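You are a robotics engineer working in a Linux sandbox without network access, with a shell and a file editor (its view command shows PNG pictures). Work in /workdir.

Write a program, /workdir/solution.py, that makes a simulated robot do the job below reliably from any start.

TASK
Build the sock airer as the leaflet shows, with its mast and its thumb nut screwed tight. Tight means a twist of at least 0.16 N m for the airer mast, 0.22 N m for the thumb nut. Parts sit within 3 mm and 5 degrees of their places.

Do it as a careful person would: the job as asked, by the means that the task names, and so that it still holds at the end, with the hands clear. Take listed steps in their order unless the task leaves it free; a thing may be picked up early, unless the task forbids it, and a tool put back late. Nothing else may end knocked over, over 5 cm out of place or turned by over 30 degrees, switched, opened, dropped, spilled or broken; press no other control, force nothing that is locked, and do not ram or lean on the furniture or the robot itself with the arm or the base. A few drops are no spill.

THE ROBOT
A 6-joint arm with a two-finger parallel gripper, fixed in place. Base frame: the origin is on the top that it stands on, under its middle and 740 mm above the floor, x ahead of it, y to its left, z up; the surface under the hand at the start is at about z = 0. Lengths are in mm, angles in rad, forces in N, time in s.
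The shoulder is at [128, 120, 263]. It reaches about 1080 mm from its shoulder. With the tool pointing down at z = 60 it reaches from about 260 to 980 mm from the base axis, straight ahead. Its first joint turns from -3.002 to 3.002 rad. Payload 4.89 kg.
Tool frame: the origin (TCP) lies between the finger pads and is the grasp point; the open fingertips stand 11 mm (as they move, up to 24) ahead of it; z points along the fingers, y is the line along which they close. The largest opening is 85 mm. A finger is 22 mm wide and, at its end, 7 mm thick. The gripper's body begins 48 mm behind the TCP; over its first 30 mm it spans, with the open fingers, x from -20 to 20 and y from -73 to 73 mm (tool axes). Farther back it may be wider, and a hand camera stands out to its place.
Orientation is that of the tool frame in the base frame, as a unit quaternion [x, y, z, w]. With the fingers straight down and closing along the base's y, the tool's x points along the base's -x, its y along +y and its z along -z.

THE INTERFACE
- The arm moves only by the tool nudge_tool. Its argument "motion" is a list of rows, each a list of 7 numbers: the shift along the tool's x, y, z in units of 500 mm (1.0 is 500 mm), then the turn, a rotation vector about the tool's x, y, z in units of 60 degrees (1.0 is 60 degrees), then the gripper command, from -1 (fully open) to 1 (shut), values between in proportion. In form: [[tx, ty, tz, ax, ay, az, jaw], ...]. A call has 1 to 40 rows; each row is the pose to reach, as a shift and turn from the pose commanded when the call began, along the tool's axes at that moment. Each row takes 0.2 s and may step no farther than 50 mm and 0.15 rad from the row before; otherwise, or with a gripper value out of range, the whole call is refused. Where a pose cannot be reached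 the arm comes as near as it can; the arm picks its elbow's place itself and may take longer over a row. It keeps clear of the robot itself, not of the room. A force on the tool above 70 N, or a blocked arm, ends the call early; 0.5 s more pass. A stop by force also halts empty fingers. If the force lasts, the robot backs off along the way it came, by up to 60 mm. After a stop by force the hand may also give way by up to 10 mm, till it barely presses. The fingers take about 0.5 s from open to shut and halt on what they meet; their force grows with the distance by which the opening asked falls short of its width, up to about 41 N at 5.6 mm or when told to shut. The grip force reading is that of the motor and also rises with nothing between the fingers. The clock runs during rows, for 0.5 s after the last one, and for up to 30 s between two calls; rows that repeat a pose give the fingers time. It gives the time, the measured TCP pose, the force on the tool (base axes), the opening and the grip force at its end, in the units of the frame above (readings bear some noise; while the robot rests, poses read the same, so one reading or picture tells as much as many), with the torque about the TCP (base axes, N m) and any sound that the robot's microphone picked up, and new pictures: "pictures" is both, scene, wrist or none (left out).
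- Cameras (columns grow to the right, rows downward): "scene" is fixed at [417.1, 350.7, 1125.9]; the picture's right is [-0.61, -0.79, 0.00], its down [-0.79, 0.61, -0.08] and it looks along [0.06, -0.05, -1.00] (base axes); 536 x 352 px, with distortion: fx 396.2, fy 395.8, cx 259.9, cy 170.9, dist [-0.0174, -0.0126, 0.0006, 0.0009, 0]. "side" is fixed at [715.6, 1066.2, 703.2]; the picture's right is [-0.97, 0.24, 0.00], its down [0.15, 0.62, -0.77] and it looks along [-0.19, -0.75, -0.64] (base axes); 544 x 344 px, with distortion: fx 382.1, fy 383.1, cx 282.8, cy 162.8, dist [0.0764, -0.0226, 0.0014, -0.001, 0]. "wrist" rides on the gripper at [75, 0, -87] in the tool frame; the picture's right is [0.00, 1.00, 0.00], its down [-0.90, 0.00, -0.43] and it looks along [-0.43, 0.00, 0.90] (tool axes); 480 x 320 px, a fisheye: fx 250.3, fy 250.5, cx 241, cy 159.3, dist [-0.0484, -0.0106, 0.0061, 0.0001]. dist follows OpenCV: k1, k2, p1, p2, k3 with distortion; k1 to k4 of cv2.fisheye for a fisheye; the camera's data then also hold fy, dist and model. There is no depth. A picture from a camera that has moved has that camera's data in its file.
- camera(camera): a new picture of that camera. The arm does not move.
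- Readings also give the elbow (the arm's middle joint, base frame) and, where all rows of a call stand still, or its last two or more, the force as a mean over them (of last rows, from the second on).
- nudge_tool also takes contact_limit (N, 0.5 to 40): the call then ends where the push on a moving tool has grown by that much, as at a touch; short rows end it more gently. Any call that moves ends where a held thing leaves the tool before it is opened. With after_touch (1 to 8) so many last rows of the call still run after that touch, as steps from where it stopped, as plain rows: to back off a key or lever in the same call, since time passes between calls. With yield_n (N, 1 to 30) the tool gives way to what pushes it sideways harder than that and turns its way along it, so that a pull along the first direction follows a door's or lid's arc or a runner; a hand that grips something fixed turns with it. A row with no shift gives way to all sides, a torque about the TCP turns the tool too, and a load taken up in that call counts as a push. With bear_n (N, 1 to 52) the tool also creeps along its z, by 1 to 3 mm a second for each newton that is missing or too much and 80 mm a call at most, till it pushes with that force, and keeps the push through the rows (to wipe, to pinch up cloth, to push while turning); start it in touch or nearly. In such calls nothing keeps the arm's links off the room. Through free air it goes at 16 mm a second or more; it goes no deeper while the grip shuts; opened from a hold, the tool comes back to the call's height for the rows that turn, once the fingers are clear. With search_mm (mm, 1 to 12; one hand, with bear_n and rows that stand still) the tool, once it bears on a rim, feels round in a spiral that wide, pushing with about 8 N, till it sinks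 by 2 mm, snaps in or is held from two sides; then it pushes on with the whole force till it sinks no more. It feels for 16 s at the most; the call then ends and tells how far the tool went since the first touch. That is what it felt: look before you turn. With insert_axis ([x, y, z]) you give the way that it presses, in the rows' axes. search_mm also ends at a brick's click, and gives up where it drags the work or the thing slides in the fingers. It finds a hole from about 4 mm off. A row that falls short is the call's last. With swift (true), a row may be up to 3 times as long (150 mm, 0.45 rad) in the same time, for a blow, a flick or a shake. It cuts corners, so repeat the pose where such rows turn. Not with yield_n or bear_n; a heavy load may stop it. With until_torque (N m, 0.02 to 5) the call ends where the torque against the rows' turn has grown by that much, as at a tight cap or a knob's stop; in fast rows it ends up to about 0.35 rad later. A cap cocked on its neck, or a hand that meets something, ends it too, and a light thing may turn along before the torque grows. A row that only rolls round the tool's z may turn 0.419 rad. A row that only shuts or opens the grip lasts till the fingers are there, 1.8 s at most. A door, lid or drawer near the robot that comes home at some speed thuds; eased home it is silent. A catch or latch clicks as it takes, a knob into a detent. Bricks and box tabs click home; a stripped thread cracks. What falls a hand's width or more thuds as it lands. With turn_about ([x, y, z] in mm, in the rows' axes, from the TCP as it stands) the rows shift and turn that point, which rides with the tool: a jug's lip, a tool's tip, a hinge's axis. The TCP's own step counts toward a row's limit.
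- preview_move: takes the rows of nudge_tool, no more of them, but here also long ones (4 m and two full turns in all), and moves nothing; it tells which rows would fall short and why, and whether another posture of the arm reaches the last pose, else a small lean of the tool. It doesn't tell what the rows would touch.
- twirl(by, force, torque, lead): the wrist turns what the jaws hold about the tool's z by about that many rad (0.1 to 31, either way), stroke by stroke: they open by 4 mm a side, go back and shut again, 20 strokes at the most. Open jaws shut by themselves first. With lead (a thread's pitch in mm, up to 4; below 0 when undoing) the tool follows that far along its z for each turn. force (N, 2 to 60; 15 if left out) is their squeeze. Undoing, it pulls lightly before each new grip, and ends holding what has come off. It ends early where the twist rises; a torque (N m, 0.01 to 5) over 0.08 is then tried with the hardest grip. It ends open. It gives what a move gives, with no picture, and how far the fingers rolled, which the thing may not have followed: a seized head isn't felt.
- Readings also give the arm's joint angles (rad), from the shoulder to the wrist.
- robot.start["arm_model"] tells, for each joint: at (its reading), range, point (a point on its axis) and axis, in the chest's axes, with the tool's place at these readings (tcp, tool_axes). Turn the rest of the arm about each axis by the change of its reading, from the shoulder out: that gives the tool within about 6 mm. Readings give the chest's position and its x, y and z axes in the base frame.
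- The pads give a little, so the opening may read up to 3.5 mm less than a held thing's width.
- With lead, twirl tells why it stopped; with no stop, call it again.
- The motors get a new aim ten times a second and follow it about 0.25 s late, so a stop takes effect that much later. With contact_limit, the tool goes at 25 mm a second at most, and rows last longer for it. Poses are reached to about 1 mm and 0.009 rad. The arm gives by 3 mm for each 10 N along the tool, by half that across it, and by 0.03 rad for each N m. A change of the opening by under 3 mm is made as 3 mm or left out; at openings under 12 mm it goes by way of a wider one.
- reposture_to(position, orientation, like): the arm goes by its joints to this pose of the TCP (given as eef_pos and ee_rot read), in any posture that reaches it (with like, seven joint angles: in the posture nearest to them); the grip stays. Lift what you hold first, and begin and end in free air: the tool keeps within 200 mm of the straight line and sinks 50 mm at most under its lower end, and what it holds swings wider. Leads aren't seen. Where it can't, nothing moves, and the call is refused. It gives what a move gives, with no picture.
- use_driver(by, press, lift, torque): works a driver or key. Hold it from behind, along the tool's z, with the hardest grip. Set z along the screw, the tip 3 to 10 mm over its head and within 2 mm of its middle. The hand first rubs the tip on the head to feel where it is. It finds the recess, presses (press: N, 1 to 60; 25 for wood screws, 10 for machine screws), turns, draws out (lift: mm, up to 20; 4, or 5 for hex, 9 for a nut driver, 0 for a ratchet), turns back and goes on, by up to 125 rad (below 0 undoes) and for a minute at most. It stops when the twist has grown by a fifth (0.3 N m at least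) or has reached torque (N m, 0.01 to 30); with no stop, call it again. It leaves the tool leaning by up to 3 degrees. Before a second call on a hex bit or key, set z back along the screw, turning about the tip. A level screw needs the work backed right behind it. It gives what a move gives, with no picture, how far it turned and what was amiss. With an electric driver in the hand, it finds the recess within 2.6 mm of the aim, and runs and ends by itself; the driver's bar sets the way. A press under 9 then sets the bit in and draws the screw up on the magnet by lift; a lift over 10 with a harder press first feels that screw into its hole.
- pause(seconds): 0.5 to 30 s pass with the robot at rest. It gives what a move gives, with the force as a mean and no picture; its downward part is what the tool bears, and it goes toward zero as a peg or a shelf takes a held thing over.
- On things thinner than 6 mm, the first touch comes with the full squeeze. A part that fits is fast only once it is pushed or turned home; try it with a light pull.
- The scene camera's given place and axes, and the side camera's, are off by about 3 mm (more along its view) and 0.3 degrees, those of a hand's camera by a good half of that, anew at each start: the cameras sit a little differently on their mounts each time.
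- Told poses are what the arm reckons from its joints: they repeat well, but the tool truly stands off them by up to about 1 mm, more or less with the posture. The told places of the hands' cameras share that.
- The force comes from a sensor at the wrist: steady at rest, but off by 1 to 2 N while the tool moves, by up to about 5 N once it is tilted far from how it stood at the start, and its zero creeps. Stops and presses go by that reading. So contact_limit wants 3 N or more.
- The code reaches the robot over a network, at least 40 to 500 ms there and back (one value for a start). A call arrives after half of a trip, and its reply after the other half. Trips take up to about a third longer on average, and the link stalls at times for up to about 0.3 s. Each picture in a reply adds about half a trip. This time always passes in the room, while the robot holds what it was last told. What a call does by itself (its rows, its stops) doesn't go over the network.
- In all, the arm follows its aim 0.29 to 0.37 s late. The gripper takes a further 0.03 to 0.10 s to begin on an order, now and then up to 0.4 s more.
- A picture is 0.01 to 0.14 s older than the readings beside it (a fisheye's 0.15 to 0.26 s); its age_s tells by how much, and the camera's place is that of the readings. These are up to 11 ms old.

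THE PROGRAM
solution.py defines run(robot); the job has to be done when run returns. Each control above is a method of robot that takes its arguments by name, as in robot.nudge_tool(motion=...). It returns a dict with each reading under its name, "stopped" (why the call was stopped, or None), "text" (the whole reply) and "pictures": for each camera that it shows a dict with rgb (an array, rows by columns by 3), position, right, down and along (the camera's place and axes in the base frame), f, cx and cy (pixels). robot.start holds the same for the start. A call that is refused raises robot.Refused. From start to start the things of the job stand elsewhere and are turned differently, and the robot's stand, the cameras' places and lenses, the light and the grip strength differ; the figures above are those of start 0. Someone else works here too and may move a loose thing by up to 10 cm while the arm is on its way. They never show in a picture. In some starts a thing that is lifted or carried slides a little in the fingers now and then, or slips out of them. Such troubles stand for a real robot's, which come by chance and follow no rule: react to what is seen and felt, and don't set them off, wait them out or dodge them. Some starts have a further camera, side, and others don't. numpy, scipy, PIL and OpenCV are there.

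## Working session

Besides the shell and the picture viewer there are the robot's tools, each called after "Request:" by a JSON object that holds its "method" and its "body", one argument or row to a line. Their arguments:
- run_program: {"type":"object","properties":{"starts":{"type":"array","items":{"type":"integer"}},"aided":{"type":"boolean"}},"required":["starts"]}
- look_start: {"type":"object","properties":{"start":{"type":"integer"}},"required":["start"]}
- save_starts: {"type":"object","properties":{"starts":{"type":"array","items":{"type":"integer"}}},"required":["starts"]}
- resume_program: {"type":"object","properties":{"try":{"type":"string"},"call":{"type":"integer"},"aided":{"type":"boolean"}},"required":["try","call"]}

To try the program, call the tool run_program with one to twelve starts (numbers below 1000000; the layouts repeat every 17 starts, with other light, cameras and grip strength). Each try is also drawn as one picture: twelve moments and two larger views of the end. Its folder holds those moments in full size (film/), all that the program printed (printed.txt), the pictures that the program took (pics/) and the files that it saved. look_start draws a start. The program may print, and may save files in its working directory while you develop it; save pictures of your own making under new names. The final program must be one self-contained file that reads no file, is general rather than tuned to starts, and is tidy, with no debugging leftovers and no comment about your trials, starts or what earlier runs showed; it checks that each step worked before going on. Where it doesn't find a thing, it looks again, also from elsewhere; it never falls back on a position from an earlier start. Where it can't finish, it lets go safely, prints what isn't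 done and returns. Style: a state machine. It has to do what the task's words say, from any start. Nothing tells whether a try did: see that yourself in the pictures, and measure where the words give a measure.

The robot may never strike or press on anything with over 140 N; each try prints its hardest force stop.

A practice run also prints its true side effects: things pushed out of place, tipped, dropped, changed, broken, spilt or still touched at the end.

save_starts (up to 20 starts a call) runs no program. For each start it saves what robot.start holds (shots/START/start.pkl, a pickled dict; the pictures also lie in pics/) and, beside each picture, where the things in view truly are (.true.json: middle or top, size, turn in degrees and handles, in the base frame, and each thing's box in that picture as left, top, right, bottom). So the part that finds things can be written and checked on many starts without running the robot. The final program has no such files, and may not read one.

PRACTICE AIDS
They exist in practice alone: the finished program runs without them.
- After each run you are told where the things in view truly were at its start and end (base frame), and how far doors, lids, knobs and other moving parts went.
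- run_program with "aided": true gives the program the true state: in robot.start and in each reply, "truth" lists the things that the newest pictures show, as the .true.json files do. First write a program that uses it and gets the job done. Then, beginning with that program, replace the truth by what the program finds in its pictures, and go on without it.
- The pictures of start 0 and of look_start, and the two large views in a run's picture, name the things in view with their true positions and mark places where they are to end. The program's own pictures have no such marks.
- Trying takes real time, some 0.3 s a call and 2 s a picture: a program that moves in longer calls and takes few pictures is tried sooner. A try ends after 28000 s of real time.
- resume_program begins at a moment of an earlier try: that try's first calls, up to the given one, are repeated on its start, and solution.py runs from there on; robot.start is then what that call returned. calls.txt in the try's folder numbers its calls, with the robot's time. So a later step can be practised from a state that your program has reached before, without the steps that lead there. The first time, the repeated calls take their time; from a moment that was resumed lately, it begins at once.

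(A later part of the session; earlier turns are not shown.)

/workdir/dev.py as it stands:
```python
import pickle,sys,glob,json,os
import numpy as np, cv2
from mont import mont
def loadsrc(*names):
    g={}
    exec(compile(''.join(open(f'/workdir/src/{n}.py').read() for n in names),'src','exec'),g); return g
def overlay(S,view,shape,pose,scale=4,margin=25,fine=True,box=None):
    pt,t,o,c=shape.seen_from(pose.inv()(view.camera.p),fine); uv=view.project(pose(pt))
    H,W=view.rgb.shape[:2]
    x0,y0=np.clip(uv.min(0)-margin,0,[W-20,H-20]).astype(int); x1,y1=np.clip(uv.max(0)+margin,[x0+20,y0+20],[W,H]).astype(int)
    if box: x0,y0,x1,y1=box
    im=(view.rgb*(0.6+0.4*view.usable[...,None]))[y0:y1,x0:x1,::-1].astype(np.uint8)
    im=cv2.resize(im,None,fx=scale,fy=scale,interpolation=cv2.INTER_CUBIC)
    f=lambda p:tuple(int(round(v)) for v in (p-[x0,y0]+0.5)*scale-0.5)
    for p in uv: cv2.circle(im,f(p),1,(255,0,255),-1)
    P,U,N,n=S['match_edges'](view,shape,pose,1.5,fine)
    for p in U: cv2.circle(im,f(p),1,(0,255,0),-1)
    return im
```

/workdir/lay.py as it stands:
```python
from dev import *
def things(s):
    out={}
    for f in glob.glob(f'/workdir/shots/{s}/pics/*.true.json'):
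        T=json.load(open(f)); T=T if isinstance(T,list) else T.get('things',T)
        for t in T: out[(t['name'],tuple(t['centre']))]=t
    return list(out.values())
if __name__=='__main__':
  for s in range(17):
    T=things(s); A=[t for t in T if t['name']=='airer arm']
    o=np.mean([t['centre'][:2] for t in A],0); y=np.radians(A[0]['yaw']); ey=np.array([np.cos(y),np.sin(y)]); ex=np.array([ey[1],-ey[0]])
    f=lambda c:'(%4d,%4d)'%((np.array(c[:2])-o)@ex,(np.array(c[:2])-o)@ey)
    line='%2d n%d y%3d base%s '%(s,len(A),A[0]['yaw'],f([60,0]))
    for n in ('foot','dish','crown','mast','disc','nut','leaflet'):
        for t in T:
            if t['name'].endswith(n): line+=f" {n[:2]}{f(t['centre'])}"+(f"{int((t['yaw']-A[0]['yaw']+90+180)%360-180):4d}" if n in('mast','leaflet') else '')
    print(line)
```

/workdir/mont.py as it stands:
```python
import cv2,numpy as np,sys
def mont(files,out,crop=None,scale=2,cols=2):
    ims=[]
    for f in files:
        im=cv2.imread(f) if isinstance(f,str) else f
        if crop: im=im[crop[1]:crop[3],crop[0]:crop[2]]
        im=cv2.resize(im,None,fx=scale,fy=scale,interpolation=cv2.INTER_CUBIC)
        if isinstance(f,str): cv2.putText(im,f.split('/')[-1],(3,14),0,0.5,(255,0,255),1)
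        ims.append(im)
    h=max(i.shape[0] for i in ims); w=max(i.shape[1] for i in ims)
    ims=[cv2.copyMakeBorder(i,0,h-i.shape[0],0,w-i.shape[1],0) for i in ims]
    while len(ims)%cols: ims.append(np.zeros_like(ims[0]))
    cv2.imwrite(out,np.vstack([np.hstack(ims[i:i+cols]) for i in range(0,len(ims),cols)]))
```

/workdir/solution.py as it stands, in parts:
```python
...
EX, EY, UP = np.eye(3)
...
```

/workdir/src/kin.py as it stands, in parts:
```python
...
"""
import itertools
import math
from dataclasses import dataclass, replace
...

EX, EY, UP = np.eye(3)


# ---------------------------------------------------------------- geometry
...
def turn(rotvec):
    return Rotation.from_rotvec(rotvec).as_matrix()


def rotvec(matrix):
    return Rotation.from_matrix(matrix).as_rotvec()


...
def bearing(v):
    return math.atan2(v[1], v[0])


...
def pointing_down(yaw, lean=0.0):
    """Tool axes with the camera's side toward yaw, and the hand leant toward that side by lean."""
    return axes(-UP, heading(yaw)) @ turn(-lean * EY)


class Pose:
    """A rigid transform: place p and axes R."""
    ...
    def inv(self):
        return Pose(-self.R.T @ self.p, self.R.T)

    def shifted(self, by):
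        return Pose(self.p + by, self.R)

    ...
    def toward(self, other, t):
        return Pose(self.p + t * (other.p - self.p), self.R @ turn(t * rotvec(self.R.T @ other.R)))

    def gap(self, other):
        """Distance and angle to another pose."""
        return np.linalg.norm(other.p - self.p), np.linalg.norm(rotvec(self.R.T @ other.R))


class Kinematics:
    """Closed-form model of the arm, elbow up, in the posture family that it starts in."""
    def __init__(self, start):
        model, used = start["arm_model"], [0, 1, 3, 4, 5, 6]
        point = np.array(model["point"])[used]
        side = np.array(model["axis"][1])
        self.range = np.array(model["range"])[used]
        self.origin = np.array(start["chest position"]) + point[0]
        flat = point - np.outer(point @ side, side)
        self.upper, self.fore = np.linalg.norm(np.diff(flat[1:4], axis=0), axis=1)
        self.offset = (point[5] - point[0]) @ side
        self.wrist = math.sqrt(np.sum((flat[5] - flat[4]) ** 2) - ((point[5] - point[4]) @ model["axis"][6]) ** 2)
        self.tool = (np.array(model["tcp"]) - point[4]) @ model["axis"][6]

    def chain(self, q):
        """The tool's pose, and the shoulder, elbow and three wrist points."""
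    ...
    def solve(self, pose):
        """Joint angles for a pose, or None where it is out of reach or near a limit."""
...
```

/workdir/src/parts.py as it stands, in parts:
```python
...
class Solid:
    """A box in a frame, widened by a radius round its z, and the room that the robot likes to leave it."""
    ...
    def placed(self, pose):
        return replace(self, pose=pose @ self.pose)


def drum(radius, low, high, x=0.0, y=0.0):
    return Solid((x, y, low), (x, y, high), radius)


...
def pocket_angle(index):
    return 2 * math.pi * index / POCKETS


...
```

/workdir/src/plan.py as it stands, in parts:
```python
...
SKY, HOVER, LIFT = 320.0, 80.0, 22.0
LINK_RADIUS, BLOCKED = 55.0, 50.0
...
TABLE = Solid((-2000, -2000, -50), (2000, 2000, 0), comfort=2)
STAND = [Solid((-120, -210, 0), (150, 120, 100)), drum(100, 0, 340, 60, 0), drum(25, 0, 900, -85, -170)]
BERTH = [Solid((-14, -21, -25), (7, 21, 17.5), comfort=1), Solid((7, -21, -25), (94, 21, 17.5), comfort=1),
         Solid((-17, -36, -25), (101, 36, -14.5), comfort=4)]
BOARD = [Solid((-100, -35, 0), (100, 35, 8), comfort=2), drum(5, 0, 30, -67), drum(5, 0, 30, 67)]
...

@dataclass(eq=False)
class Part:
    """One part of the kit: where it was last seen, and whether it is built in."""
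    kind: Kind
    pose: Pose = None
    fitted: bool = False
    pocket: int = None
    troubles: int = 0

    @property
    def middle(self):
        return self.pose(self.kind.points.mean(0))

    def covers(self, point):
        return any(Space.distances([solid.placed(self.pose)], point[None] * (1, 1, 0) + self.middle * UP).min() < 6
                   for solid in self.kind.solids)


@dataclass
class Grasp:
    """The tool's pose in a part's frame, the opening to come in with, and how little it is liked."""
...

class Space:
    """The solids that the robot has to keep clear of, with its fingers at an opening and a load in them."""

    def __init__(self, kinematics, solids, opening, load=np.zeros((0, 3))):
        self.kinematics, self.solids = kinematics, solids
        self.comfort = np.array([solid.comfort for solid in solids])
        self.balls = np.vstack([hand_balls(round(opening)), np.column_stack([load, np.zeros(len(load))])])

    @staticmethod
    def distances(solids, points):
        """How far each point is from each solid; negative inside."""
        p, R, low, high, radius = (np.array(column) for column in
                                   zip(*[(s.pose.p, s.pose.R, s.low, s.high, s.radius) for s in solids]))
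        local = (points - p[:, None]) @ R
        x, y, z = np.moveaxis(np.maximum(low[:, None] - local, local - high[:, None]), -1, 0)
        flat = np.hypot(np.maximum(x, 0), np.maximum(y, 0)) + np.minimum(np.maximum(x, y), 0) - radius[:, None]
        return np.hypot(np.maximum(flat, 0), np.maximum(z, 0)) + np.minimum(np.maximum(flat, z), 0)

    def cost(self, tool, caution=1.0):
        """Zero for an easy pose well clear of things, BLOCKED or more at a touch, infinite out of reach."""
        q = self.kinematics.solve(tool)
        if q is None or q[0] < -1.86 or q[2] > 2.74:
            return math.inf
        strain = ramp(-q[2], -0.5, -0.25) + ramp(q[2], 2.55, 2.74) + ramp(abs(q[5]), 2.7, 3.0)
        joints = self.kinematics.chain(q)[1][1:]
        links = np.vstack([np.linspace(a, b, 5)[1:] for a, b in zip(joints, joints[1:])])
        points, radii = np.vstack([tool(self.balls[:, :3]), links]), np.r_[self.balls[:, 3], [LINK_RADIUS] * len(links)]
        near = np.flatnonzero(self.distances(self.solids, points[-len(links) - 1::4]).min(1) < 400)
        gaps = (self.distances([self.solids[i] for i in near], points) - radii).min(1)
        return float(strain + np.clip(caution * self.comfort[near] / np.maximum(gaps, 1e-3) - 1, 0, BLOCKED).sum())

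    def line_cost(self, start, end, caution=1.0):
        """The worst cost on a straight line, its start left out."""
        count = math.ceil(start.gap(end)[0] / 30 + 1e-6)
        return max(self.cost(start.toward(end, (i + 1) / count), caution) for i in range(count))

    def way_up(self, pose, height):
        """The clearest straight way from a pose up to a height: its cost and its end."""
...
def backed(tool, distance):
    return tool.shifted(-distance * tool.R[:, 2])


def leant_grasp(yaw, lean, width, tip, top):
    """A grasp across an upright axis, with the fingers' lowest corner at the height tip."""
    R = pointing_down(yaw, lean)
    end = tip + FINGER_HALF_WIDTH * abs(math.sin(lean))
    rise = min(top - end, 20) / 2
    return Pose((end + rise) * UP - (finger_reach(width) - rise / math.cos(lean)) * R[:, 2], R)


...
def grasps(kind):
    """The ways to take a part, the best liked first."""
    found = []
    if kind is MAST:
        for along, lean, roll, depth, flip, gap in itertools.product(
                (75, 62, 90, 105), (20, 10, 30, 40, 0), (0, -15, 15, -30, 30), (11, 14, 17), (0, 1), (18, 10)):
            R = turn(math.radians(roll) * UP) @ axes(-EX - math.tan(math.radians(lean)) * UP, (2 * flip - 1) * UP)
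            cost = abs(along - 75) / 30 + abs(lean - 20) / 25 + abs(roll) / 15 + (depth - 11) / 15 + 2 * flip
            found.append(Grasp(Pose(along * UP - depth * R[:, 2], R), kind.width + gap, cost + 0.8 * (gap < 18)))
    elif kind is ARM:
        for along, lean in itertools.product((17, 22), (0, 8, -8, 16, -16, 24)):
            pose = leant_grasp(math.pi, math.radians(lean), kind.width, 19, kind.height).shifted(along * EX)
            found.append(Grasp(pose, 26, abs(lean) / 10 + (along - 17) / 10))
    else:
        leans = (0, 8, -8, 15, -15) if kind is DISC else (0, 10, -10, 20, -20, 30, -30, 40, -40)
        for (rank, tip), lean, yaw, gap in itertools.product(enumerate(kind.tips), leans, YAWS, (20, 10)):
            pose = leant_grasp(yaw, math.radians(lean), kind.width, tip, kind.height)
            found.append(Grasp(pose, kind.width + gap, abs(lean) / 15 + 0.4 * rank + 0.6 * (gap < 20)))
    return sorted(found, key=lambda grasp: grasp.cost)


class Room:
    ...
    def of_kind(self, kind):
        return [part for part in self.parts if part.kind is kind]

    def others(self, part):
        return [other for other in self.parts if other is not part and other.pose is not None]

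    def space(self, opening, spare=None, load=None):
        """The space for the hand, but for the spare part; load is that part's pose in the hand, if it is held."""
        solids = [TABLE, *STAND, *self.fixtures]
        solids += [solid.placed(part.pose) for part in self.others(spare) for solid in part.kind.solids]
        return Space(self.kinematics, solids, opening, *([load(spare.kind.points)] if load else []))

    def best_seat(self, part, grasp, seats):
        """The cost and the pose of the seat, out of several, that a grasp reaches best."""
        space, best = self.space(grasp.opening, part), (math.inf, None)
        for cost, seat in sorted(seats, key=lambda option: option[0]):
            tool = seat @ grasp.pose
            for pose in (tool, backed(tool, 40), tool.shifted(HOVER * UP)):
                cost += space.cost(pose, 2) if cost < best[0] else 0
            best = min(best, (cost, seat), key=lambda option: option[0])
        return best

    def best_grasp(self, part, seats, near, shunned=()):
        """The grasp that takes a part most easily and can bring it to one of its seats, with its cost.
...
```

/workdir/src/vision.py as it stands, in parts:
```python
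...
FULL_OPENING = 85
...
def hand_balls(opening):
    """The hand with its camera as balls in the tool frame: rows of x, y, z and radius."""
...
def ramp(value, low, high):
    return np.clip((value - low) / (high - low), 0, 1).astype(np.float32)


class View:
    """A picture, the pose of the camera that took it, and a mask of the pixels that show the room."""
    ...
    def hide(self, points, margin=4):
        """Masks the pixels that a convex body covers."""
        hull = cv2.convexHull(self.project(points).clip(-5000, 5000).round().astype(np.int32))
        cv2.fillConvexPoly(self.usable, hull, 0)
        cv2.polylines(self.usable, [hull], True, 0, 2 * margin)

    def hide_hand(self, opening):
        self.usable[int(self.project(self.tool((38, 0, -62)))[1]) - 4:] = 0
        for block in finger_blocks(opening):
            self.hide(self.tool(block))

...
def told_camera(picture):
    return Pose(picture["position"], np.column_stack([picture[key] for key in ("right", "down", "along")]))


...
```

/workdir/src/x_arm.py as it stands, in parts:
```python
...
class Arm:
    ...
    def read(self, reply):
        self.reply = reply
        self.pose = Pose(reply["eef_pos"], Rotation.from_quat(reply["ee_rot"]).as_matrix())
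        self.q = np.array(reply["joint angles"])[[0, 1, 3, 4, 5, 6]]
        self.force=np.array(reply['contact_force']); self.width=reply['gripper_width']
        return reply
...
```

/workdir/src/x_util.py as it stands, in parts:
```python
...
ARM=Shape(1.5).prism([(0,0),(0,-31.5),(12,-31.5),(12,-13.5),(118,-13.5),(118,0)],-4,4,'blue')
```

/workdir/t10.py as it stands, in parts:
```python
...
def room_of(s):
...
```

```bash
cd /workdir; python3 - <<'EOF'
p=open('src/plan.py').read()
a=p.index('class Space:'); b=p.index('    def line_cost')
p=p[:a]+'''class Space:
    """The solids that the robot has to keep clear of, with its fingers at an opening and a load in them."""

    def __init__(self, kinematics, solids, opening, load=np.zeros((0, 3))):
        self.kinematics, self.solids = kinematics, columns(solids)
        self.comfort = np.array([solid.comfort for solid in solids])
        self.balls = np.vstack([hand_balls(round(opening)), np.column_stack([load, np.zeros(len(load))])])

    def cost(self, tool, caution=1.0):
        """Zero for an easy pose well clear of things, BLOCKED or more at a touch, infinite out of reach."""
        q = self.kinematics.solve(tool)
        if q is None or q[0] < -1.86 or q[2] > 2.74:
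            return math.inf
        strain = ramp(-q[2], -0.5, -0.25) + ramp(q[2], 2.55, 2.74) + ramp(abs(q[5]), 2.7, 3.0)
        joints = np.array(self.kinematics.chain(q)[1][1:])
        links = np.linspace(joints[:-1], joints[1:], 5)[1:].reshape(-1, 3)
        near = distances(self.solids, tool([(0, 0, -80)]))[:, 0] < 270
        gaps = distances(self.solids, links).min(1) - LINK_RADIUS
        hand = distances([column[near] for column in self.solids], tool(self.balls[:, :3])) - self.balls[:, 3]
        gaps[near] = np.minimum(gaps[near], hand.min(1))
        return float(strain + np.clip(caution * self.comfort / np.maximum(gaps, 1e-3) - 1, 0, BLOCKED).sum())

'''+p[b:]
a=p.index('    def covers'); b=p.index('@dataclass\nclass Grasp')
p=p[:a]+'''    @property
    def solids(self):
        return [solid.placed(self.pose) for solid in self.kind.solids]

    def covers(self, point):
        """Whether a point lies over or under this part."""
        return distances(columns(self.solids), np.array([(point[0], point[1], self.middle[2])])).min() < 6


'''+p[b:]
p=p.replace('''@dataclass(eq=False)
class Part:''','''def columns(solids):
    return [np.array(column) for column in zip(*[(s.pose.p, s.pose.R, s.low, s.high, s.radius) for s in solids])]


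def distances(solid_columns, points):
    """How far each point is from each solid; negative inside."""
    p, R, low, high, radius = solid_columns
    local = (points - p[:, None]) @ R
    x, y, z = np.moveaxis(np.maximum(low[:, None] - local, local - high[:, None]), -1, 0)
    flat = np.hypot(np.maximum(x, 0), np.maximum(y, 0)) + np.minimum(np.maximum(x, y), 0) - radius[:, None]
    return np.hypot(np.maximum(flat, 0), np.maximum(z, 0)) + np.minimum(np.maximum(flat, z), 0)


@dataclass(eq=False)
class Part:''')
p=p.replace('''        solids = [TABLE, *STAND, *self.fixtures]
        solids += [solid.placed(part.pose) for part in self.others(spare) for solid in part.kind.solids]
''','''        solids = [TABLE, *STAND, *self.fixtures] + [solid for part in self.others(spare) for solid in part.solids]
''')
p=p.replace("drum(100, 0, 340, 60, 0), ","")
open('src/plan.py','w').write(p)
EOF
wc -l src/*.py; timeout 570 python3 t10.py
```

```text
  140 src/kin.py
  168 src/parts.py
  214 src/plan.py
  306 src/vision.py
   52 src/x_arm.py
    1 src/x_model.py
   13 src/x_util.py
  894 total
 0 di:0.4/1.4 ma:0.2/0.3 cr:2.0/2.2 ar:1.3/4.7 ar:2.1/4.8 ar:2.1/4.7 ar:2.1/4.7 ar:2.1/4.6 ar:2.1/5.3 di:1.4/3.8 nu:3.5/4.1 10s
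 1 di:0.4/1.4 ma:0.2/0.3 cr:1.3/1.5 ar:1.6/3.7 ar:2.1/4.5 ar:2.1/4.5 ar:2.1/4.6 ar:2.1/5.1 ar:0.5/7.7 di:0.4/2.9 nu:1.5/2.1 17s
 2 di:0.4/1.4 ma:0.6/2.0 cr:0.0/0.1 ar:1.3/5.1 ar:2.1/6.3 arm:NONE ar:2.1/4.7 ar:2.1/4.6 ar:2.1/5.3 di:0.4/2.9 nu:1.5/2.0 17s
 3 di:0.4/1.4 ma:0.2/0.2 cr:0.0/0.1 ar:1.6/3.7 ar:2.1/4.7 ar:1.3/6.6 ar:2.1/4.7 ar:2.1/4.6 ar:2.1/5.8 di:0.4/2.9 nu:2.1/3.4 15s
 4 di:0.4/1.4 ma:0.2/0.7 cr:0.0/0.1 ar:1.3/5.3 ar:1.3/5.4 ar:1.3/5.0 ar:2.1/4.7 ar:2.1/4.6 ar:2.1/5.4 di:0.4/2.9 nu:1.5/2.1 16s
 5 di:0.4/1.4 ma:0.2/0.2 cr:0.7/0.8 ar:1.3/4.6 ar:2.1/4.9 ar:2.1/4.7 ar:2.1/4.7 ar:2.1/4.6 ar:2.1/5.3 disc:NONE nu:0.8/1.4 8s
 6 di:0.4/1.4 ma:0.2/0.4 cr:0.0/0.1 ar:1.3/5.2 ar:1.3/5.3 ar:1.3/5.1 ar:2.1/4.7 ar:2.1/4.6 ar:2.1/5.3 di:1.4/4.6 nu:0.8/1.4 10s
 7 di:0.4/1.4 ma:1.8/2.3 cr:2.7/2.8 ar:1.3/4.7 ar:2.1/4.8 ar:2.1/4.7 ar:2.1/4.7 ar:2.1/4.6 ar:2.1/5.3 di:0.9/3.0 nu:2.1/2.8 12s
 8 di:0.4/1.4 ma:1.8/3.0 cr:0.0/0.1 ar:1.6/3.7 ar:2.1/4.6 ar:2.1/4.7 ar:2.1/4.7 ar:2.1/4.6 ar:2.1/5.8 di:0.9/3.0 nu:2.1/2.8 13s
 9 di:0.4/1.4 ma:2.2/6.6 cr:0.0/0.5 ar:1.6/4.0 ar:2.1/4.6 ar:2.1/4.7 ar:2.1/4.7 ar:2.1/4.6 ar:2.1/5.4 di:0.4/2.9 nu:0.8/1.4 13s
10 di:1.1/2.0 ma:0.2/0.3 cr:2.8/3.0 ar:1.3/5.3 ar:1.3/5.4 ar:1.3/5.1 ar:2.1/4.7 ar:2.1/4.6 ar:2.1/5.3 di:1.4/3.6 nu:0.8/3.4 11s
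11 di:0.4/1.4 ma:0.0/0.2 cr:0.0/0.4 ar:1.3/4.1 ar:2.1/4.6 ar:2.1/4.7 ar:2.1/4.7 ar:2.1/4.6 ar:2.1/5.3 di:1.4/3.3 nu:2.8/3.5 8s
12 di:0.4/1.4 ma:4.2/7.3 cr:0.0/0.2 ar:1.3/4.6 ar:2.1/4.8 ar:2.1/4.7 ar:2.1/4.7 ar:2.1/4.6 ar:2.1/5.3 di:0.4/2.9 nu:0.8/1.4 10s
13 di:0.4/1.4 mast:NONE cr:0.0/0.0 ar:1.6/3.7 ar:2.1/4.5 ar:2.1/4.5 ar:2.1/4.6 ar:2.1/5.1 ar:0.5/7.7 di:0.4/3.0 nu:0.8/1.4 10s
14 di:0.4/1.4 ma:0.8/1.1 cr:1.3/1.5 ar:1.3/5.4 ar:1.3/5.4 ar:1.3/5.0 ar:2.1/4.7 ar:2.1/4.6 ar:2.1/5.4 di:0.9/3.1 nu:0.8/1.4 12s
15 di:0.4/1.4 ma:0.2/0.5 cr:0.0/0.6 ar:1.6/3.7 ar:2.1/4.6 ar:2.1/5.2 ar:2.1/4.7 ar:2.1/4.6 ar:2.1/5.8 di:0.4/3.0 nu:3.5/4.2 14s
16 di:0.4/1.4 ma:4.6/9.3 cr:0.7/0.8 ar:1.6/3.8 ar:2.1/4.6 ar:2.1/4.7 ar:2.1/4.7 ar:2.1/4.6 ar:2.1/5.3 di:0.9/3.0 nu:2.1/3.0 13s
```

```bash
cd /workdir; cat > t11.py <<'EOF'
from t10 import *
def why(space,tool,caution=1):
    q=space.kinematics.solve(tool)
    if q is None: return 'noIK'
    g=(distances(space.solids,tool(space.balls[:,:3]))-space.balls[:,3]); i=g.argmin(1); g=g.min(1)
    return 'q%s '%q[[0,2,5]]+' '.join('[s%d hi%s gap %.1f ball %s]'%(j,space.solids[3][j],g[j],space.balls[i[j]]) for j in np.flatnonzero(g<caution*space.comfort))
if __name__=='__main__':
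    st,r,F=room_of(2)
    for p in r.of_kind(ARM)[:3]:
        g=grasps(ARM)[0]; tool=p.pose@g.pose; sp=r.space(g.opening,p); print(tool.p,why(sp,tool)); print('  ',why(r.space(8,p),tool)); print('  ',why(sp,backed(tool,HOVER)),sp.way_up(backed(tool,HOVER),280)[0])
    st,r,F=room_of(5); p=r.of_kind(DISC)[0]; print(p.pose.p,[t for t in things(5) if 'disc' in t['name']])
    st,r,F=room_of(13); p=r.of_kind(MAST)[0]; print(p.pose.p,p.pose.R[:,2],[t for t in things(13) if 'mast' in t['name']])
    for g in grasps(MAST)[:400:20]: print(g.cost,why(r.space(g.opening,p),p.pose@g.pose))
EOF
python3 t11.py
```

```text
[853.54 386.46  65.5 ] q[0.3  0.66 1.09] 
   q[0.3  0.66 1.09] 
   q[0.3  0.59 1.09]  0.5
[823.54 357.46  65.5 ] q[0.28 0.91 1.06] 
   q[0.28 0.91 1.06] 
   q[0.28 0.86 1.06]  0.0
[794.54 327.46  65.5 ] q[0.25 1.11 1.04] 
   q[0.25 1.11 1.04] 
   q[0.25 1.07 1.04]  0.0
[369. 143.   0.] [{'name': 'locking disc', 'centre': [369.0, 143.0, 4.0], 'size': [54.0, 54.0, 8.0], 'yaw': 71.0, 'tilt': 0, 'foot_top_z': [0.0, 8.0], 'box': [305, 195, 324, 215]}]
[ 281.92 -818.92   28.82] [ 0.7  -0.7  -0.12] [{'name': 'airer mast', 'centre': [350.0, -887.0, 17.0], 'size': [40.0, 40.0, 194.0], 'yaw': -45.0, 'tilt': 97, 'foot_top_z': [-14.0, 49.0], 'box': [366, 176, 434, 224]}]
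0.0 noIK
0.9 noIK
1.2333333333333334 noIK
1.4000000000000001 noIK
1.6 noIK
1.7999999999999998 noIK
1.9 noIK
2.0 noIK
2.2 noIK
2.2333333333333334 noIK
2.3 noIK
2.4 noIK
2.5 noIK
2.6 noIK
2.6333333333333337 noIK
2.8 noIK
2.8 noIK
2.9 noIK
3.0 noIK
3.033333333333333 noIK
```

```bash
cd /workdir; python3 - <<'EOF'
p=open('src/plan.py').read()
p=p.replace('''BERTH = [Solid((-14, -21, -25), (7, 21, 17.5), comfort=1), Solid((7, -21, -25), (94, 21, 17.5), comfort=1),
         Solid((-17, -36, -25), (101, 36, -14.5), comfort=4)]''','''BERTH = [Solid((-14, -21, -25), (12, 21, 17.5), comfort=5), Solid((80, -21, -25), (88, 21, 17.5), comfort=5),
         Solid((-17, -36, -25), (101, 36, -14.5), comfort=4)]''')
p=p.replace("(20, 10, 30, 40, 0)","(20, 10, 30, 40, 0, -10, -20)")
p=p.replace('''        for along, lean in itertools.product((17, 22), (0, 8, -8, 16, -16, 24)):
            pose = leant_grasp(math.pi, math.radians(lean), kind.width, 19, kind.height).shifted(along * EX)
            found.append(Grasp(pose, 26, abs(lean) / 10 + (along - 17) / 10))''','''        for lean in (0, 8, -8, 16, -16, 24):
            pose = leant_grasp(math.pi, math.radians(lean), kind.width, 19.5, kind.height).shifted(21 * EX)
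            found.append(Grasp(pose, 26, abs(lean) / 2))''')
p=p.replace('''            for pose in (tool, backed(tool, 40), tool.shifted(HOVER * UP)):
                cost += space.cost(pose, 2) if cost < best[0] else 0''','''            for pose, caution in ((tool, 0.2), (backed(tool, 40), 1), (tool.shifted(HOVER * UP), 2)):
                cost += space.cost(pose, caution) if cost < best[0] else 0''')
open('src/plan.py','w').write(p)
EOF
timeout 570 python3 t10.py
```

```text
 0 di:0.0/0.0 ma:0.2/0.2 cr:2.0/2.2 ar:0.0/4.3 ar:4.0/4.1 ar:0.0/3.9 ar:0.0/4.0 ar:4.0/4.2 ar:4.0/4.1 di:1.0/1.7 nu:2.7/2.7 2s
 1 di:0.0/0.0 ma:0.2/0.4 cr:1.3/1.5 ar:0.0/3.9 ar:4.0/4.1 ar:0.0/3.8 ar:0.0/3.9 ar:4.0/4.4 ar:0.0/4.4 di:0.0/0.0 nu:0.7/0.7 1s
 2 di:0.0/0.0 ma:0.6/2.0 cr:0.0/0.1 ar:0.0/4.4 ar:4.0/6.3 arm:NONE ar:0.0/4.1 ar:4.0/4.2 ar:0.0/3.8 di:0.0/0.0 nu:0.7/0.7 1s
 3 di:0.0/0.0 ma:0.2/0.3 cr:0.0/0.1 ar:0.0/3.8 ar:4.0/4.2 ar:4.0/8.1 ar:4.0/4.5 ar:4.0/5.7 ar:4.0/6.7 di:0.0/0.0 nu:2.0/2.1 1s
 4 di:0.0/0.0 ma:0.2/0.7 cr:0.0/0.1 ar:0.0/5.6 ar:4.0/4.6 ar:0.0/3.9 ar:0.0/4.0 ar:4.0/4.2 ar:0.0/3.9 di:0.0/0.0 nu:0.7/0.8 1s
 5 di:0.0/0.0 ma:0.2/0.3 cr:0.7/0.8 ar:0.0/3.8 ar:4.0/4.2 ar:0.0/4.1 ar:0.0/4.1 ar:4.0/4.2 ar:0.0/3.9 disc:NONE nu:0.0/0.0 1s
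 6 di:0.0/0.0 ma:0.2/0.5 cr:0.0/0.1 ar:0.0/5.7 ar:4.0/4.5 ar:0.0/4.0 ar:0.0/4.1 ar:4.0/4.2 ar:0.0/3.9 di:1.0/2.4 nu:0.0/0.0 1s
 7 di:0.0/0.0 ma:1.9/2.4 cr:2.7/2.8 ar:0.0/4.3 ar:4.0/4.2 ar:0.0/4.0 ar:0.0/3.9 ar:4.0/4.1 ar:4.0/4.0 di:0.5/0.5 nu:1.3/1.4 2s
 8 di:0.0/0.0 ma:1.8/3.2 cr:0.0/0.1 ar:0.0/3.8 ar:4.0/4.1 ar:0.0/4.1 ar:4.0/4.5 ar:4.0/5.7 ar:4.0/6.7 di:0.5/0.6 nu:1.3/1.5 2s
 9 di:0.0/0.0 ma:2.2/6.5 cr:0.0/0.5 ar:0.0/3.8 ar:4.0/4.1 ar:0.0/4.0 ar:0.0/4.1 ar:4.0/4.2 ar:0.0/3.9 di:0.0/0.0 nu:0.8/0.8 2s
10 di:0.7/0.7 ma:0.2/0.3 cr:2.8/3.0 ar:0.0/5.8 ar:4.0/4.5 ar:0.0/4.0 ar:0.0/4.1 ar:4.0/4.2 ar:0.0/3.9 di:1.0/1.4 nu:1.4/2.4 2s
11 di:0.0/0.0 ma:0.0/0.3 cr:0.0/0.4 ar:0.0/3.7 ar:4.0/4.2 ar:0.0/4.1 ar:0.0/4.1 ar:4.0/4.1 ar:4.0/4.0 di:1.0/1.1 nu:2.0/2.1 1s
12 di:0.0/0.0 ma:4.6/4.7 cr:0.0/0.2 ar:0.0/4.3 ar:4.0/4.2 ar:0.0/4.0 ar:0.0/3.9 ar:4.0/4.1 ar:4.0/4.0 di:0.0/0.0 nu:0.0/0.1 2s
13 di:0.0/0.0 ma:4.4/6.8 cr:0.0/0.2 ar:0.0/3.8 ar:4.0/4.1 ar:0.0/3.8 ar:0.0/3.9 ar:4.0/4.4 ar:0.0/4.4 di:0.0/0.1 nu:0.0/0.0 2s
14 di:0.0/0.0 ma:0.8/1.0 cr:1.3/1.5 ar:0.0/5.7 ar:4.0/4.6 ar:0.0/4.1 ar:0.0/4.1 ar:4.0/4.2 ar:0.0/3.8 di:0.5/0.8 nu:0.0/0.0 1s
15 di:0.0/0.0 ma:0.2/0.4 cr:0.0/0.6 ar:0.0/3.8 ar:4.0/4.1 ar:4.0/4.5 ar:4.0/4.5 ar:4.0/5.7 ar:4.0/6.7 di:0.0/0.1 nu:2.7/2.7 1s
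16 di:0.0/0.0 ma:4.6/9.2 cr:0.7/0.8 ar:0.0/4.1 ar:4.0/4.2 ar:0.0/4.0 ar:0.0/4.0 ar:4.0/4.2 ar:4.0/5.3 di:0.5/0.6 nu:1.3/1.4 2s
```

```bash
cd /workdir; cat > t12.py <<'EOF'
from t11 import *
st,r,F=room_of(2); ax=r.foot.pose.p
for p in r.parts[1:4]: p.pose=Pose(ax+SEAT[p.kind]*UP)
q0=r.kinematics.solve(Pose(ax+220*UP,pointing_down(bearing(ax)+3)))[0]
for n,p in enumerate(r.of_kind(ARM)[:3]):
    g=grasps(ARM)[0]; seat=Pose(ax+177*UP,turn((q0+math.pi/6+pocket_angle(n))*UP))@Pose((19,0,0)); sp=r.space(g.opening,p)
    tool=p.pose@g.pose; print(n,why(sp,tool)); print('  ',why(r.space(8,p),tool)); 
    tool=seat@g.pose
    for pose,c in ((tool,0.2),(backed(tool,40),1),(tool.shifted(HOVER*UP),2)): print('   seat',why(sp,pose,c), sp.cost(pose,c))
    p.pose=seat
for s in (9,12,16):
    st,r,F=room_of(s); p=r.of_kind(MAST)[0]; ax=r.foot.pose.p; here=Pose(st['eef_pos'],Rotation.from_quat(st['ee_rot']).as_matrix())
    r.parts[1].pose=Pose(ax+14*UP)
    seats=[(0,Pose(ax+42*UP,turn(y*UP))) for y in YAWS]; c,g=r.best_grasp(p,seats,here); print(s,c,g.pose.p,g.pose.R[:,2],g.pose.R[:,0],g.opening,r.best_seat(p,g,seats)[0]); print('   ',why(r.space(g.opening,p),p.pose@g.pose))
EOF
python3 t12.py
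```

```text
0 q[0.3  0.64 1.08] [s3 hi[12.  21.  17.5] gap 2.3 ball [ 11.  -13.   23.7   0. ]] [s6 hi[12.  21.  17.5] gap 2.3 ball [ 11.  -20.5  23.7   0. ]]
   q[0.3  0.64 1.08] [s3 hi[12.  21.  17.5] gap 2.0 ball [11. -4. 24.  0.]]
   seat q[ 0.15  1.44 -0.49]  0.0
   seat q[ 0.15  1.39 -0.49]  0.0
   seat q[ 0.15  1.32 -0.49]  0.0
1 q[0.27 0.9  1.06] [s3 hi[12.  21.  17.5] gap 2.3 ball [11.  20.5 23.7  0. ]] [s6 hi[12.  21.  17.5] gap 2.3 ball [ 11.  -13.   23.7   0. ]] [s9 hi[12.  21.  17.5] gap 2.3 ball [ 11.  -20.5  23.7   0. ]]
   q[0.27 0.9  1.06] [s6 hi[12.  21.  17.5] gap 2.0 ball [11. -4. 24.  0.]]
   seat q[ 0.19  1.54 -1.51]  0.0
   seat q[ 0.19  1.49 -1.51]  0.0
   seat q[ 0.19  1.42 -1.51]  0.0
2 q[0.25 1.1  1.03] [s6 hi[12.  21.  17.5] gap 2.3 ball [11.  20.5 23.7  0. ]] [s9 hi[12.  21.  17.5] gap 2.3 ball [ 11.  -13.   23.7   0. ]] [s39 hi[112.   4.  32.] gap -11.3 ball [   0.    0. -105.   44.]]
   q[0.25 1.1  1.03] [s9 hi[12.  21.  17.5] gap 2.0 ball [11. -4. 24.  0.]] [s39 hi[112.   4.  32.] gap -11.3 ball [   0.    0. -105.   44.]]
   seat q[ 0.16  1.67 -2.59]  0.0
   seat q[ 0.16  1.61 -2.59]  0.0
   seat q[ 0.16  1.55 -2.59]  0.0
9 6.480611050173248 [16.17  4.33 64.95] [-0.95 -0.25 -0.17] [ 0.17  0.04 -0.98] 36 0.0
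    q[-1.75  2.67 -2.03] [s1 hi[150. 120. 100.] gap 5.1 ball [-13.5  63.  -58.    0. ]]
12 4.660858188683303 [16.17 -4.33 72.05] [-0.95  0.25  0.17] [ 0.17 -0.04  0.98] 36 0.0
    q[-0.8   2.55 -0.54] 
16 9.16912905762353 [16.42 -4.4  62.  ] [-0.97  0.26  0.  ] [0. 0. 1.] 36 0.0
    q[-0.22  2.7  -1.38] [s24 hi[100.  35.   8.] gap 0.8 ball [-11.  -25.5  22.8   0. ]]
```

```bash
cd /workdir; df -h . | tail -1; cat runs/0*/calls.txt | grep -o -i "stopped.*" | sort | uniq -c | sort -rn | head; head -c 600 runs/017_start2/calls.txt; cat runs/0*/printed.txt | grep -i "STOP\|touch\|push" | cut -c1-160 | sort | uniq -c | sort -rn | head; cat ex5.py | head -40
```

```text
/dev/vda        252G  1.7G   80G   3% /
1 5.6 s nudge_tool
2 6.9 s nudge_tool
3 7.2 s camera
4 10.2 s nudge_tool
5 11.5 s nudge_tool
6 12.8 s nudge_tool
7 14.1 s nudge_tool
8 15.3 s nudge_tool
9 17.4 s nudge_tool
10 17.7 s camera
11 21.0 s nudge_tool
12 21.3 s camera
13 24.4 s nudge_tool
14 25.9 s nudge_tool
15 27.4 s nudge_tool
16 27.7 s camera
17 28.1 s camera
18 34.6 s nudge_tool
19 34.9 s camera
20 36.9 s nudge_tool
21 38.2 s nudge_tool
22 39.5 s nudge_tool
23 41.2 s nudge_tool
24 41.5 s camera
25 43.4 s nudge_tool
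26 45.1 s pause
27 46.4 s pause
28 46.7 s camera
29 53.3 s nudge_tool
30 54.6 s nudge_tool
31 54.9 s camera
32 55.3      8 stops so far: 1, the hardest at 70 N
      6 STOP stopped in row 5: the force on the tool changed by as much as was asked; the commanded pose now lies on the row's line, as far along as the tool got
      2 STOP stopped in row 8: the force on the tool changed by as much as was asked; the commanded pose now lies on the row's line, as far along as the tool got
      2 STOP stopped in row 7: the force on the tool changed by as much as was asked; the commanded pose now lies on the row's line, as far along as the tool got
      2     stopped in row 3: it sank and bears again, or is held from two sides; the commanded pose is now the measured one
      1 {'stopped': None, 'text': 'every row is in reach', 'every row is in reach': '', 'truth': [{'name': 'airer foot', 'centre': [681.0, 213.0, 25.0], 'size': [150.0,
      1 {'stopped': None, 'text': "would fall short: row 2, 3 (row 2: the arm would meet the robot's body; short by 108.0 mm and 0.0 rad; another posture of the arm rea
      1 touch 85 p [559.9, 430.4, 10.4] F [-0.6, 0.0, 1.1] T [-0.02, -0.07, 0.02] w 85.3 0.2 q [0.51 0.8  1.68 2.47 1.57 0.5 ]
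      1 touch 8 p [559.4, 430.5, 23.8] F [-0.1, 0.1, 0.5] T [-0.02, -0.04, 0.01] w 8.4 0.0 q [0.51 0.77 1.68 2.45 1.57 0.51]
      1 touch 70 p [560.7, 429.7, 16.0] F [-0.8, 0.3, 1.0] T [-0.01, -0.08, 0.03] w 70.5 0.0 q [0.5  0.78 1.68 2.46 1.57 0.5 ]
def tail(a): print('   ',a.reply['text'].split('chest axes')[1].split('\n',1)[-1][:600])
def run(robot):
    a=Arm(robot); k=a.kin
    side=robot.start['pictures']['side']; print(side['position'],side['along'])
    b=bearing(side['right'])
    for i,yaw in enumerate((b,b+math.pi/2)):
        a.travel(Pose([720,520,260],pointing_down(yaw))); a.snap(f'hand{i}','side'); a.snap(f'handtop{i}','scene')
    foot=np.array([681,213,0.]); R=pointing_down(math.pi)
    a.opening=62; g=Pose([439,309,27.5],R); a.travel(g,150); a.settle(g,0.8); a.grip(0); a.say('dish'); a.snap('dish_held')
    a.travel(Pose(foot+[0,0,85],R),100); a.snap('dish_over')
    a.follow([Pose(foot+[0,0,30],R)],contact_limit=5,step=5); a.say('dish down')
    a.grip(62); a.follow([a.pose.at_height(120)]); a.snap('dish_on')
    ax=unit(heading(math.radians(-136))-0.053*UP); c=np.array([457,98,15.])
    mast=Pose(c-97*ax,axes(ax,UP))
    R=axes(unit(-ax*0.707-mast.R[:,0]*0.707),-ax); g=Pose(mast([11,0,75]),R)
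    a.opening=34; a.travel(g.shifted(-50*R[:,2]),200); a.snap('mast_pre'); a.follow([g],step=15); a.settle(g,0.8); a.say('at mast'); a.grip(0); a.say('mast'); a.snap('mast_held')
    held=a.pose.inv()@mast
    a.follow([a.pose.at_height(150)]); a.say('lifted')
    T=Pose(foot+[0,0,70],axes(UP,heading(math.radians(180))))
    g=T@held.inv(); print(g.p,k.solve(g)); a.travel(g,220); a.settle(g,0.8); a.snap('mast_over'); a.snap('mast_over_s','side'); print(truth(a.robot.camera(camera='scene'),'airer mast'))
    a.follow([g.shifted([0,0,-45])],contact_limit=5,step=4); a.say('mast down'); print((a.pose@held).p); a.snap('mast_touch')
```

```bash
cd /workdir; sed -i 's/17.5), comfort=5)/17.5), comfort=2)/g' src/plan.py
cat > src/hand.py <<'EOF'


# ---------------------------------------------------------------- the robot

ROW_SHIFT, ROW_TURN, CALL_ROWS, CALL_TURN = 45.0, 0.13, 40, 2.5


class Trouble(Exception):
    """A step did not go as it should."""


class Hand:
    """The arm with its fingers, and the cameras."""

    def __init__(self, robot):
        self.robot, self.kinematics = robot, Kinematics(robot.start)
        self.opening, self.least_width = FULL_OPENING, 0.0
        self.read(robot.start)
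        self.told_mount = self.mount = self.pose.inv() @ told_camera(robot.start["pictures"]["wrist"])
        self.random = np.random.default_rng(0)

    @property
    def holding(self):
        return self.least_width > 0

    def read(self, reply):
        self.pose = Pose(reply["eef_pos"], Rotation.from_quat(reply["ee_rot"]).as_matrix())
        self.joints = np.array(reply["joint angles"])[ARM_JOINTS]
        self.width, self.stopped = reply["gripper_width"], reply["stopped"] or ""
        if self.width < self.least_width:
            self.least_width = 0.0
            raise Trouble("it slipped out of the fingers")
        return reply

    def nudge(self, poses, **options):
        jaw = 1 - 2 * self.opening / FULL_OPENING
        steps = [self.pose.inv() @ pose for pose in poses]
        rows = [[*step.p / 500, *rotvec(step.R) / (math.pi / 3), jaw] for step in steps]
        self.read(self.robot.nudge_tool(motion=np.array(rows).tolist(), **options))

    def run_through(self, path, shift, **options):
        """Goes through poses in rows of a given length. Tells whether it was stopped on the way."""
        poses = [self.pose]
        for goal in path:
            last = poses[-1]
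            distance, angle = last.gap(goal)
            count = max(1, math.ceil(distance / shift), math.ceil(angle / ROW_TURN))
            poses += [last.toward(goal, (i + 1) / count) for i in range(count)]
        poses = poses[1:] + [poses[-1]]
        while poses:
            batch = list(itertools.takewhile(lambda pose: self.pose.gap(pose)[1] < CALL_TURN, poses[:CALL_ROWS]))
            self.nudge(batch, **options)
            if self.stopped:
                return True
            distance, angle = self.pose.gap(batch[-1])
            if distance > 4 or angle > 0.018:
                raise Trouble("the arm fell short")
            poses = poses[len(batch):]
        return False

    def move(self, *path):
        if self.run_through(path, ROW_SHIFT):
            raise Trouble(self.stopped)

    def touch(self, goal, force=5.0):
        """Creeps toward a pose. Tells whether it met something."""
        return self.run_through([goal], 6, contact_limit=force)

    def settle(self, goal, point, tolerance):
        """Brings a point that rides with the tool over its goal; small tilts free joints that stick."""
        for attempt in range(10):
            miss = self.pose(point) - goal(point)
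            if math.hypot(*miss[:2]) < tolerance and abs(miss[2]) < 1 and self.pose.gap(goal)[1] < 0.015:
                return
            tilt = self.random.uniform(-0.005, 0.005, 3) * (attempt > 0)
            self.move(goal @ Pose(point, turn(tilt)) @ Pose(-point))

    def search(self, down, force, width):
        """Feels round for the hole, then pushes home."""
        self.nudge([self.pose] * 3, bear_n=force, search_mm=width, insert_axis=(self.pose.R.T @ down).tolist())

    def shut_on(self, width):
        """Grips with full force. Tells whether the fingers hold something of that width."""
        self.opening = 0.0
        self.nudge([self.pose] * 2)
        if width - 4 < self.width < width + 2:
            self.least_width = self.width - 3
        return self.holding

    def open_to(self, opening):
        self.opening, self.least_width = opening, 0.0
        self.nudge([self.pose] * 2)

    def twirl(self, angle, torque):
        """Screws on what stands between the fingers. Gives how far they rolled, and whether it became tight."""
        reply = self.read(self.robot.twirl(by=angle, force=15, torque=torque, lead=math.copysign(PITCH, angle)))
        self.opening = self.width
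        return float(reply["fingers rolled"]), "rose to the torque" in self.stopped

    def wrist_view(self):
        picture = self.robot.camera(camera="wrist")["pictures"]["wrist"]
        tool = Pose(self.pose.p, told_camera(picture).R @ self.told_mount.R.T)
        view = View(picture, tool @ self.mount, tool)
        view.hide_hand(self.width)
        return view

    def scene_view(self):
        view = View(self.robot.camera(camera="scene")["pictures"]["scene"])
        cube = np.array(list(itertools.product((-1, 1), repeat=3)))
        joints = [self.kinematics.origin * (1, 1, 0), *self.kinematics.chain(self.joints)[1], self.pose.p]
        for first, second in zip(joints, joints[1:]):
            view.hide(np.vstack([first + LINK_RADIUS * cube, second + LINK_RADIUS * cube]))
        view.hide(self.pose(hand_balls(FULL_OPENING)[:, :3]), 8)
        return view
EOF
python3 - <<'EOF'
k=open('src/kin.py').read()
k=k.replace('''        model, used = start["arm_model"], [0, 1, 3, 4, 5, 6]
        point = np.array(model["point"])[used]''','''        model = start["arm_model"]
        point = np.array(model["point"])[ARM_JOINTS]''').replace('np.array(model["range"])[used]','np.array(model["range"])[ARM_JOINTS]')
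k=k.replace("EX, EY, UP = np.eye(3)\n","EX, EY, UP = np.eye(3)\nARM_JOINTS = [0, 1, 3, 4, 5, 6]\n")
k=k.replace("import itertools\n","import copy\nimport itertools\n")
open('src/kin.py','w').write(k)
v=open('src/vision.py').read()
v=v.replace('''    def hide_hand(self''','''    def without(self, bodies):
        """The same view with some convex bodies masked."""
        view = copy.copy(self)
        view.usable, view.colours = self.usable.copy(), self.colours
        for points in bodies:
            view.hide(points, 2)
        return view

    def hide_hand(self''')
open('src/vision.py','w').write(v)
EOF
sed -n 1,60p runs/018_start2/solution.py | head -0; cat ex8.py | head -50
```

```text
def tail(a): print('   ',a.reply['stopped'],'|',a.reply['text'].split('chest axes')[-1].split('\n',1)[-1][:500].replace('\n',' / '))
def T(a,name):
    t=truth(a.robot.camera(camera='scene'),name); return t[0] if t else None
def run(robot):
    a=Arm(robot); k=a.kin
    foot=np.array([681,213,0.]); R=pointing_down(math.pi)
    a.opening=62; a.travel(Pose([439,309,100],R),150); a.follow([Pose([439,309,60],R)])
    d=truth(robot.camera(camera='wrist'),'drip dish')[0]['centre']; print(d)
    g=Pose([d[0],d[1],27.5],R); a.travel(g,70); a.settle(g,0.8); a.grip(0); a.say('dish'); a.snap('dish_held')
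    a.travel(Pose(foot+[0,0,85],R),100); a.snap('dish_over')
    a.follow([Pose(foot+[0,0,30],R)],contact_limit=5,step=5); a.say('dish down'); tail(a)
    a.grip(62); a.follow([a.pose.at_height(120)]); a.snap('dish_on'); print(T(a,'drip dish'))
    ax=unit(heading(math.radians(-136))-0.053*UP); c=np.array([457,98,15.])
    mast=Pose(c-97*ax,axes(ax,UP)); lean=math.radians(20)
    R=axes(unit(-ax*math.sin(lean)-mast.R[:,0]*math.cos(lean)),-ax); g=Pose(mast([9,0,75]),R); print(k.solve(g))
    a.opening=34; a.travel(g.shifted(-50*R[:,2]),200); a.snap('mast_pre'); a.follow([g],step=15); a.settle(g,0.8); a.say('at mast'); a.grip(0); a.say('mast'); a.snap('mast_held')
    held=a.pose.inv()@mast
    a.follow([a.pose.at_height(150)]); a.say('lifted'); a.read(robot.pause(seconds=1)); a.say('weigh')
    for deg in range(0,360,30):
        Tm=Pose(foot+[0,0,70],axes(UP,heading(math.radians(deg)))); q=k.solve(Tm@held.inv()); print(deg,None if q is None else (q.round(2),[c.round() for c in k.chain(q)[1][2:]]))
```

```bash
cd /workdir; python3 -c "
from mont import mont
mont(['runs/011_start2/dish_over.png','runs/012_start2/mast_over.png','runs/011_start2/mast_pre.png','runs/017_start2/crown_over.png'],'v/a.png',scale=1)"
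```

```text
(no output)
```

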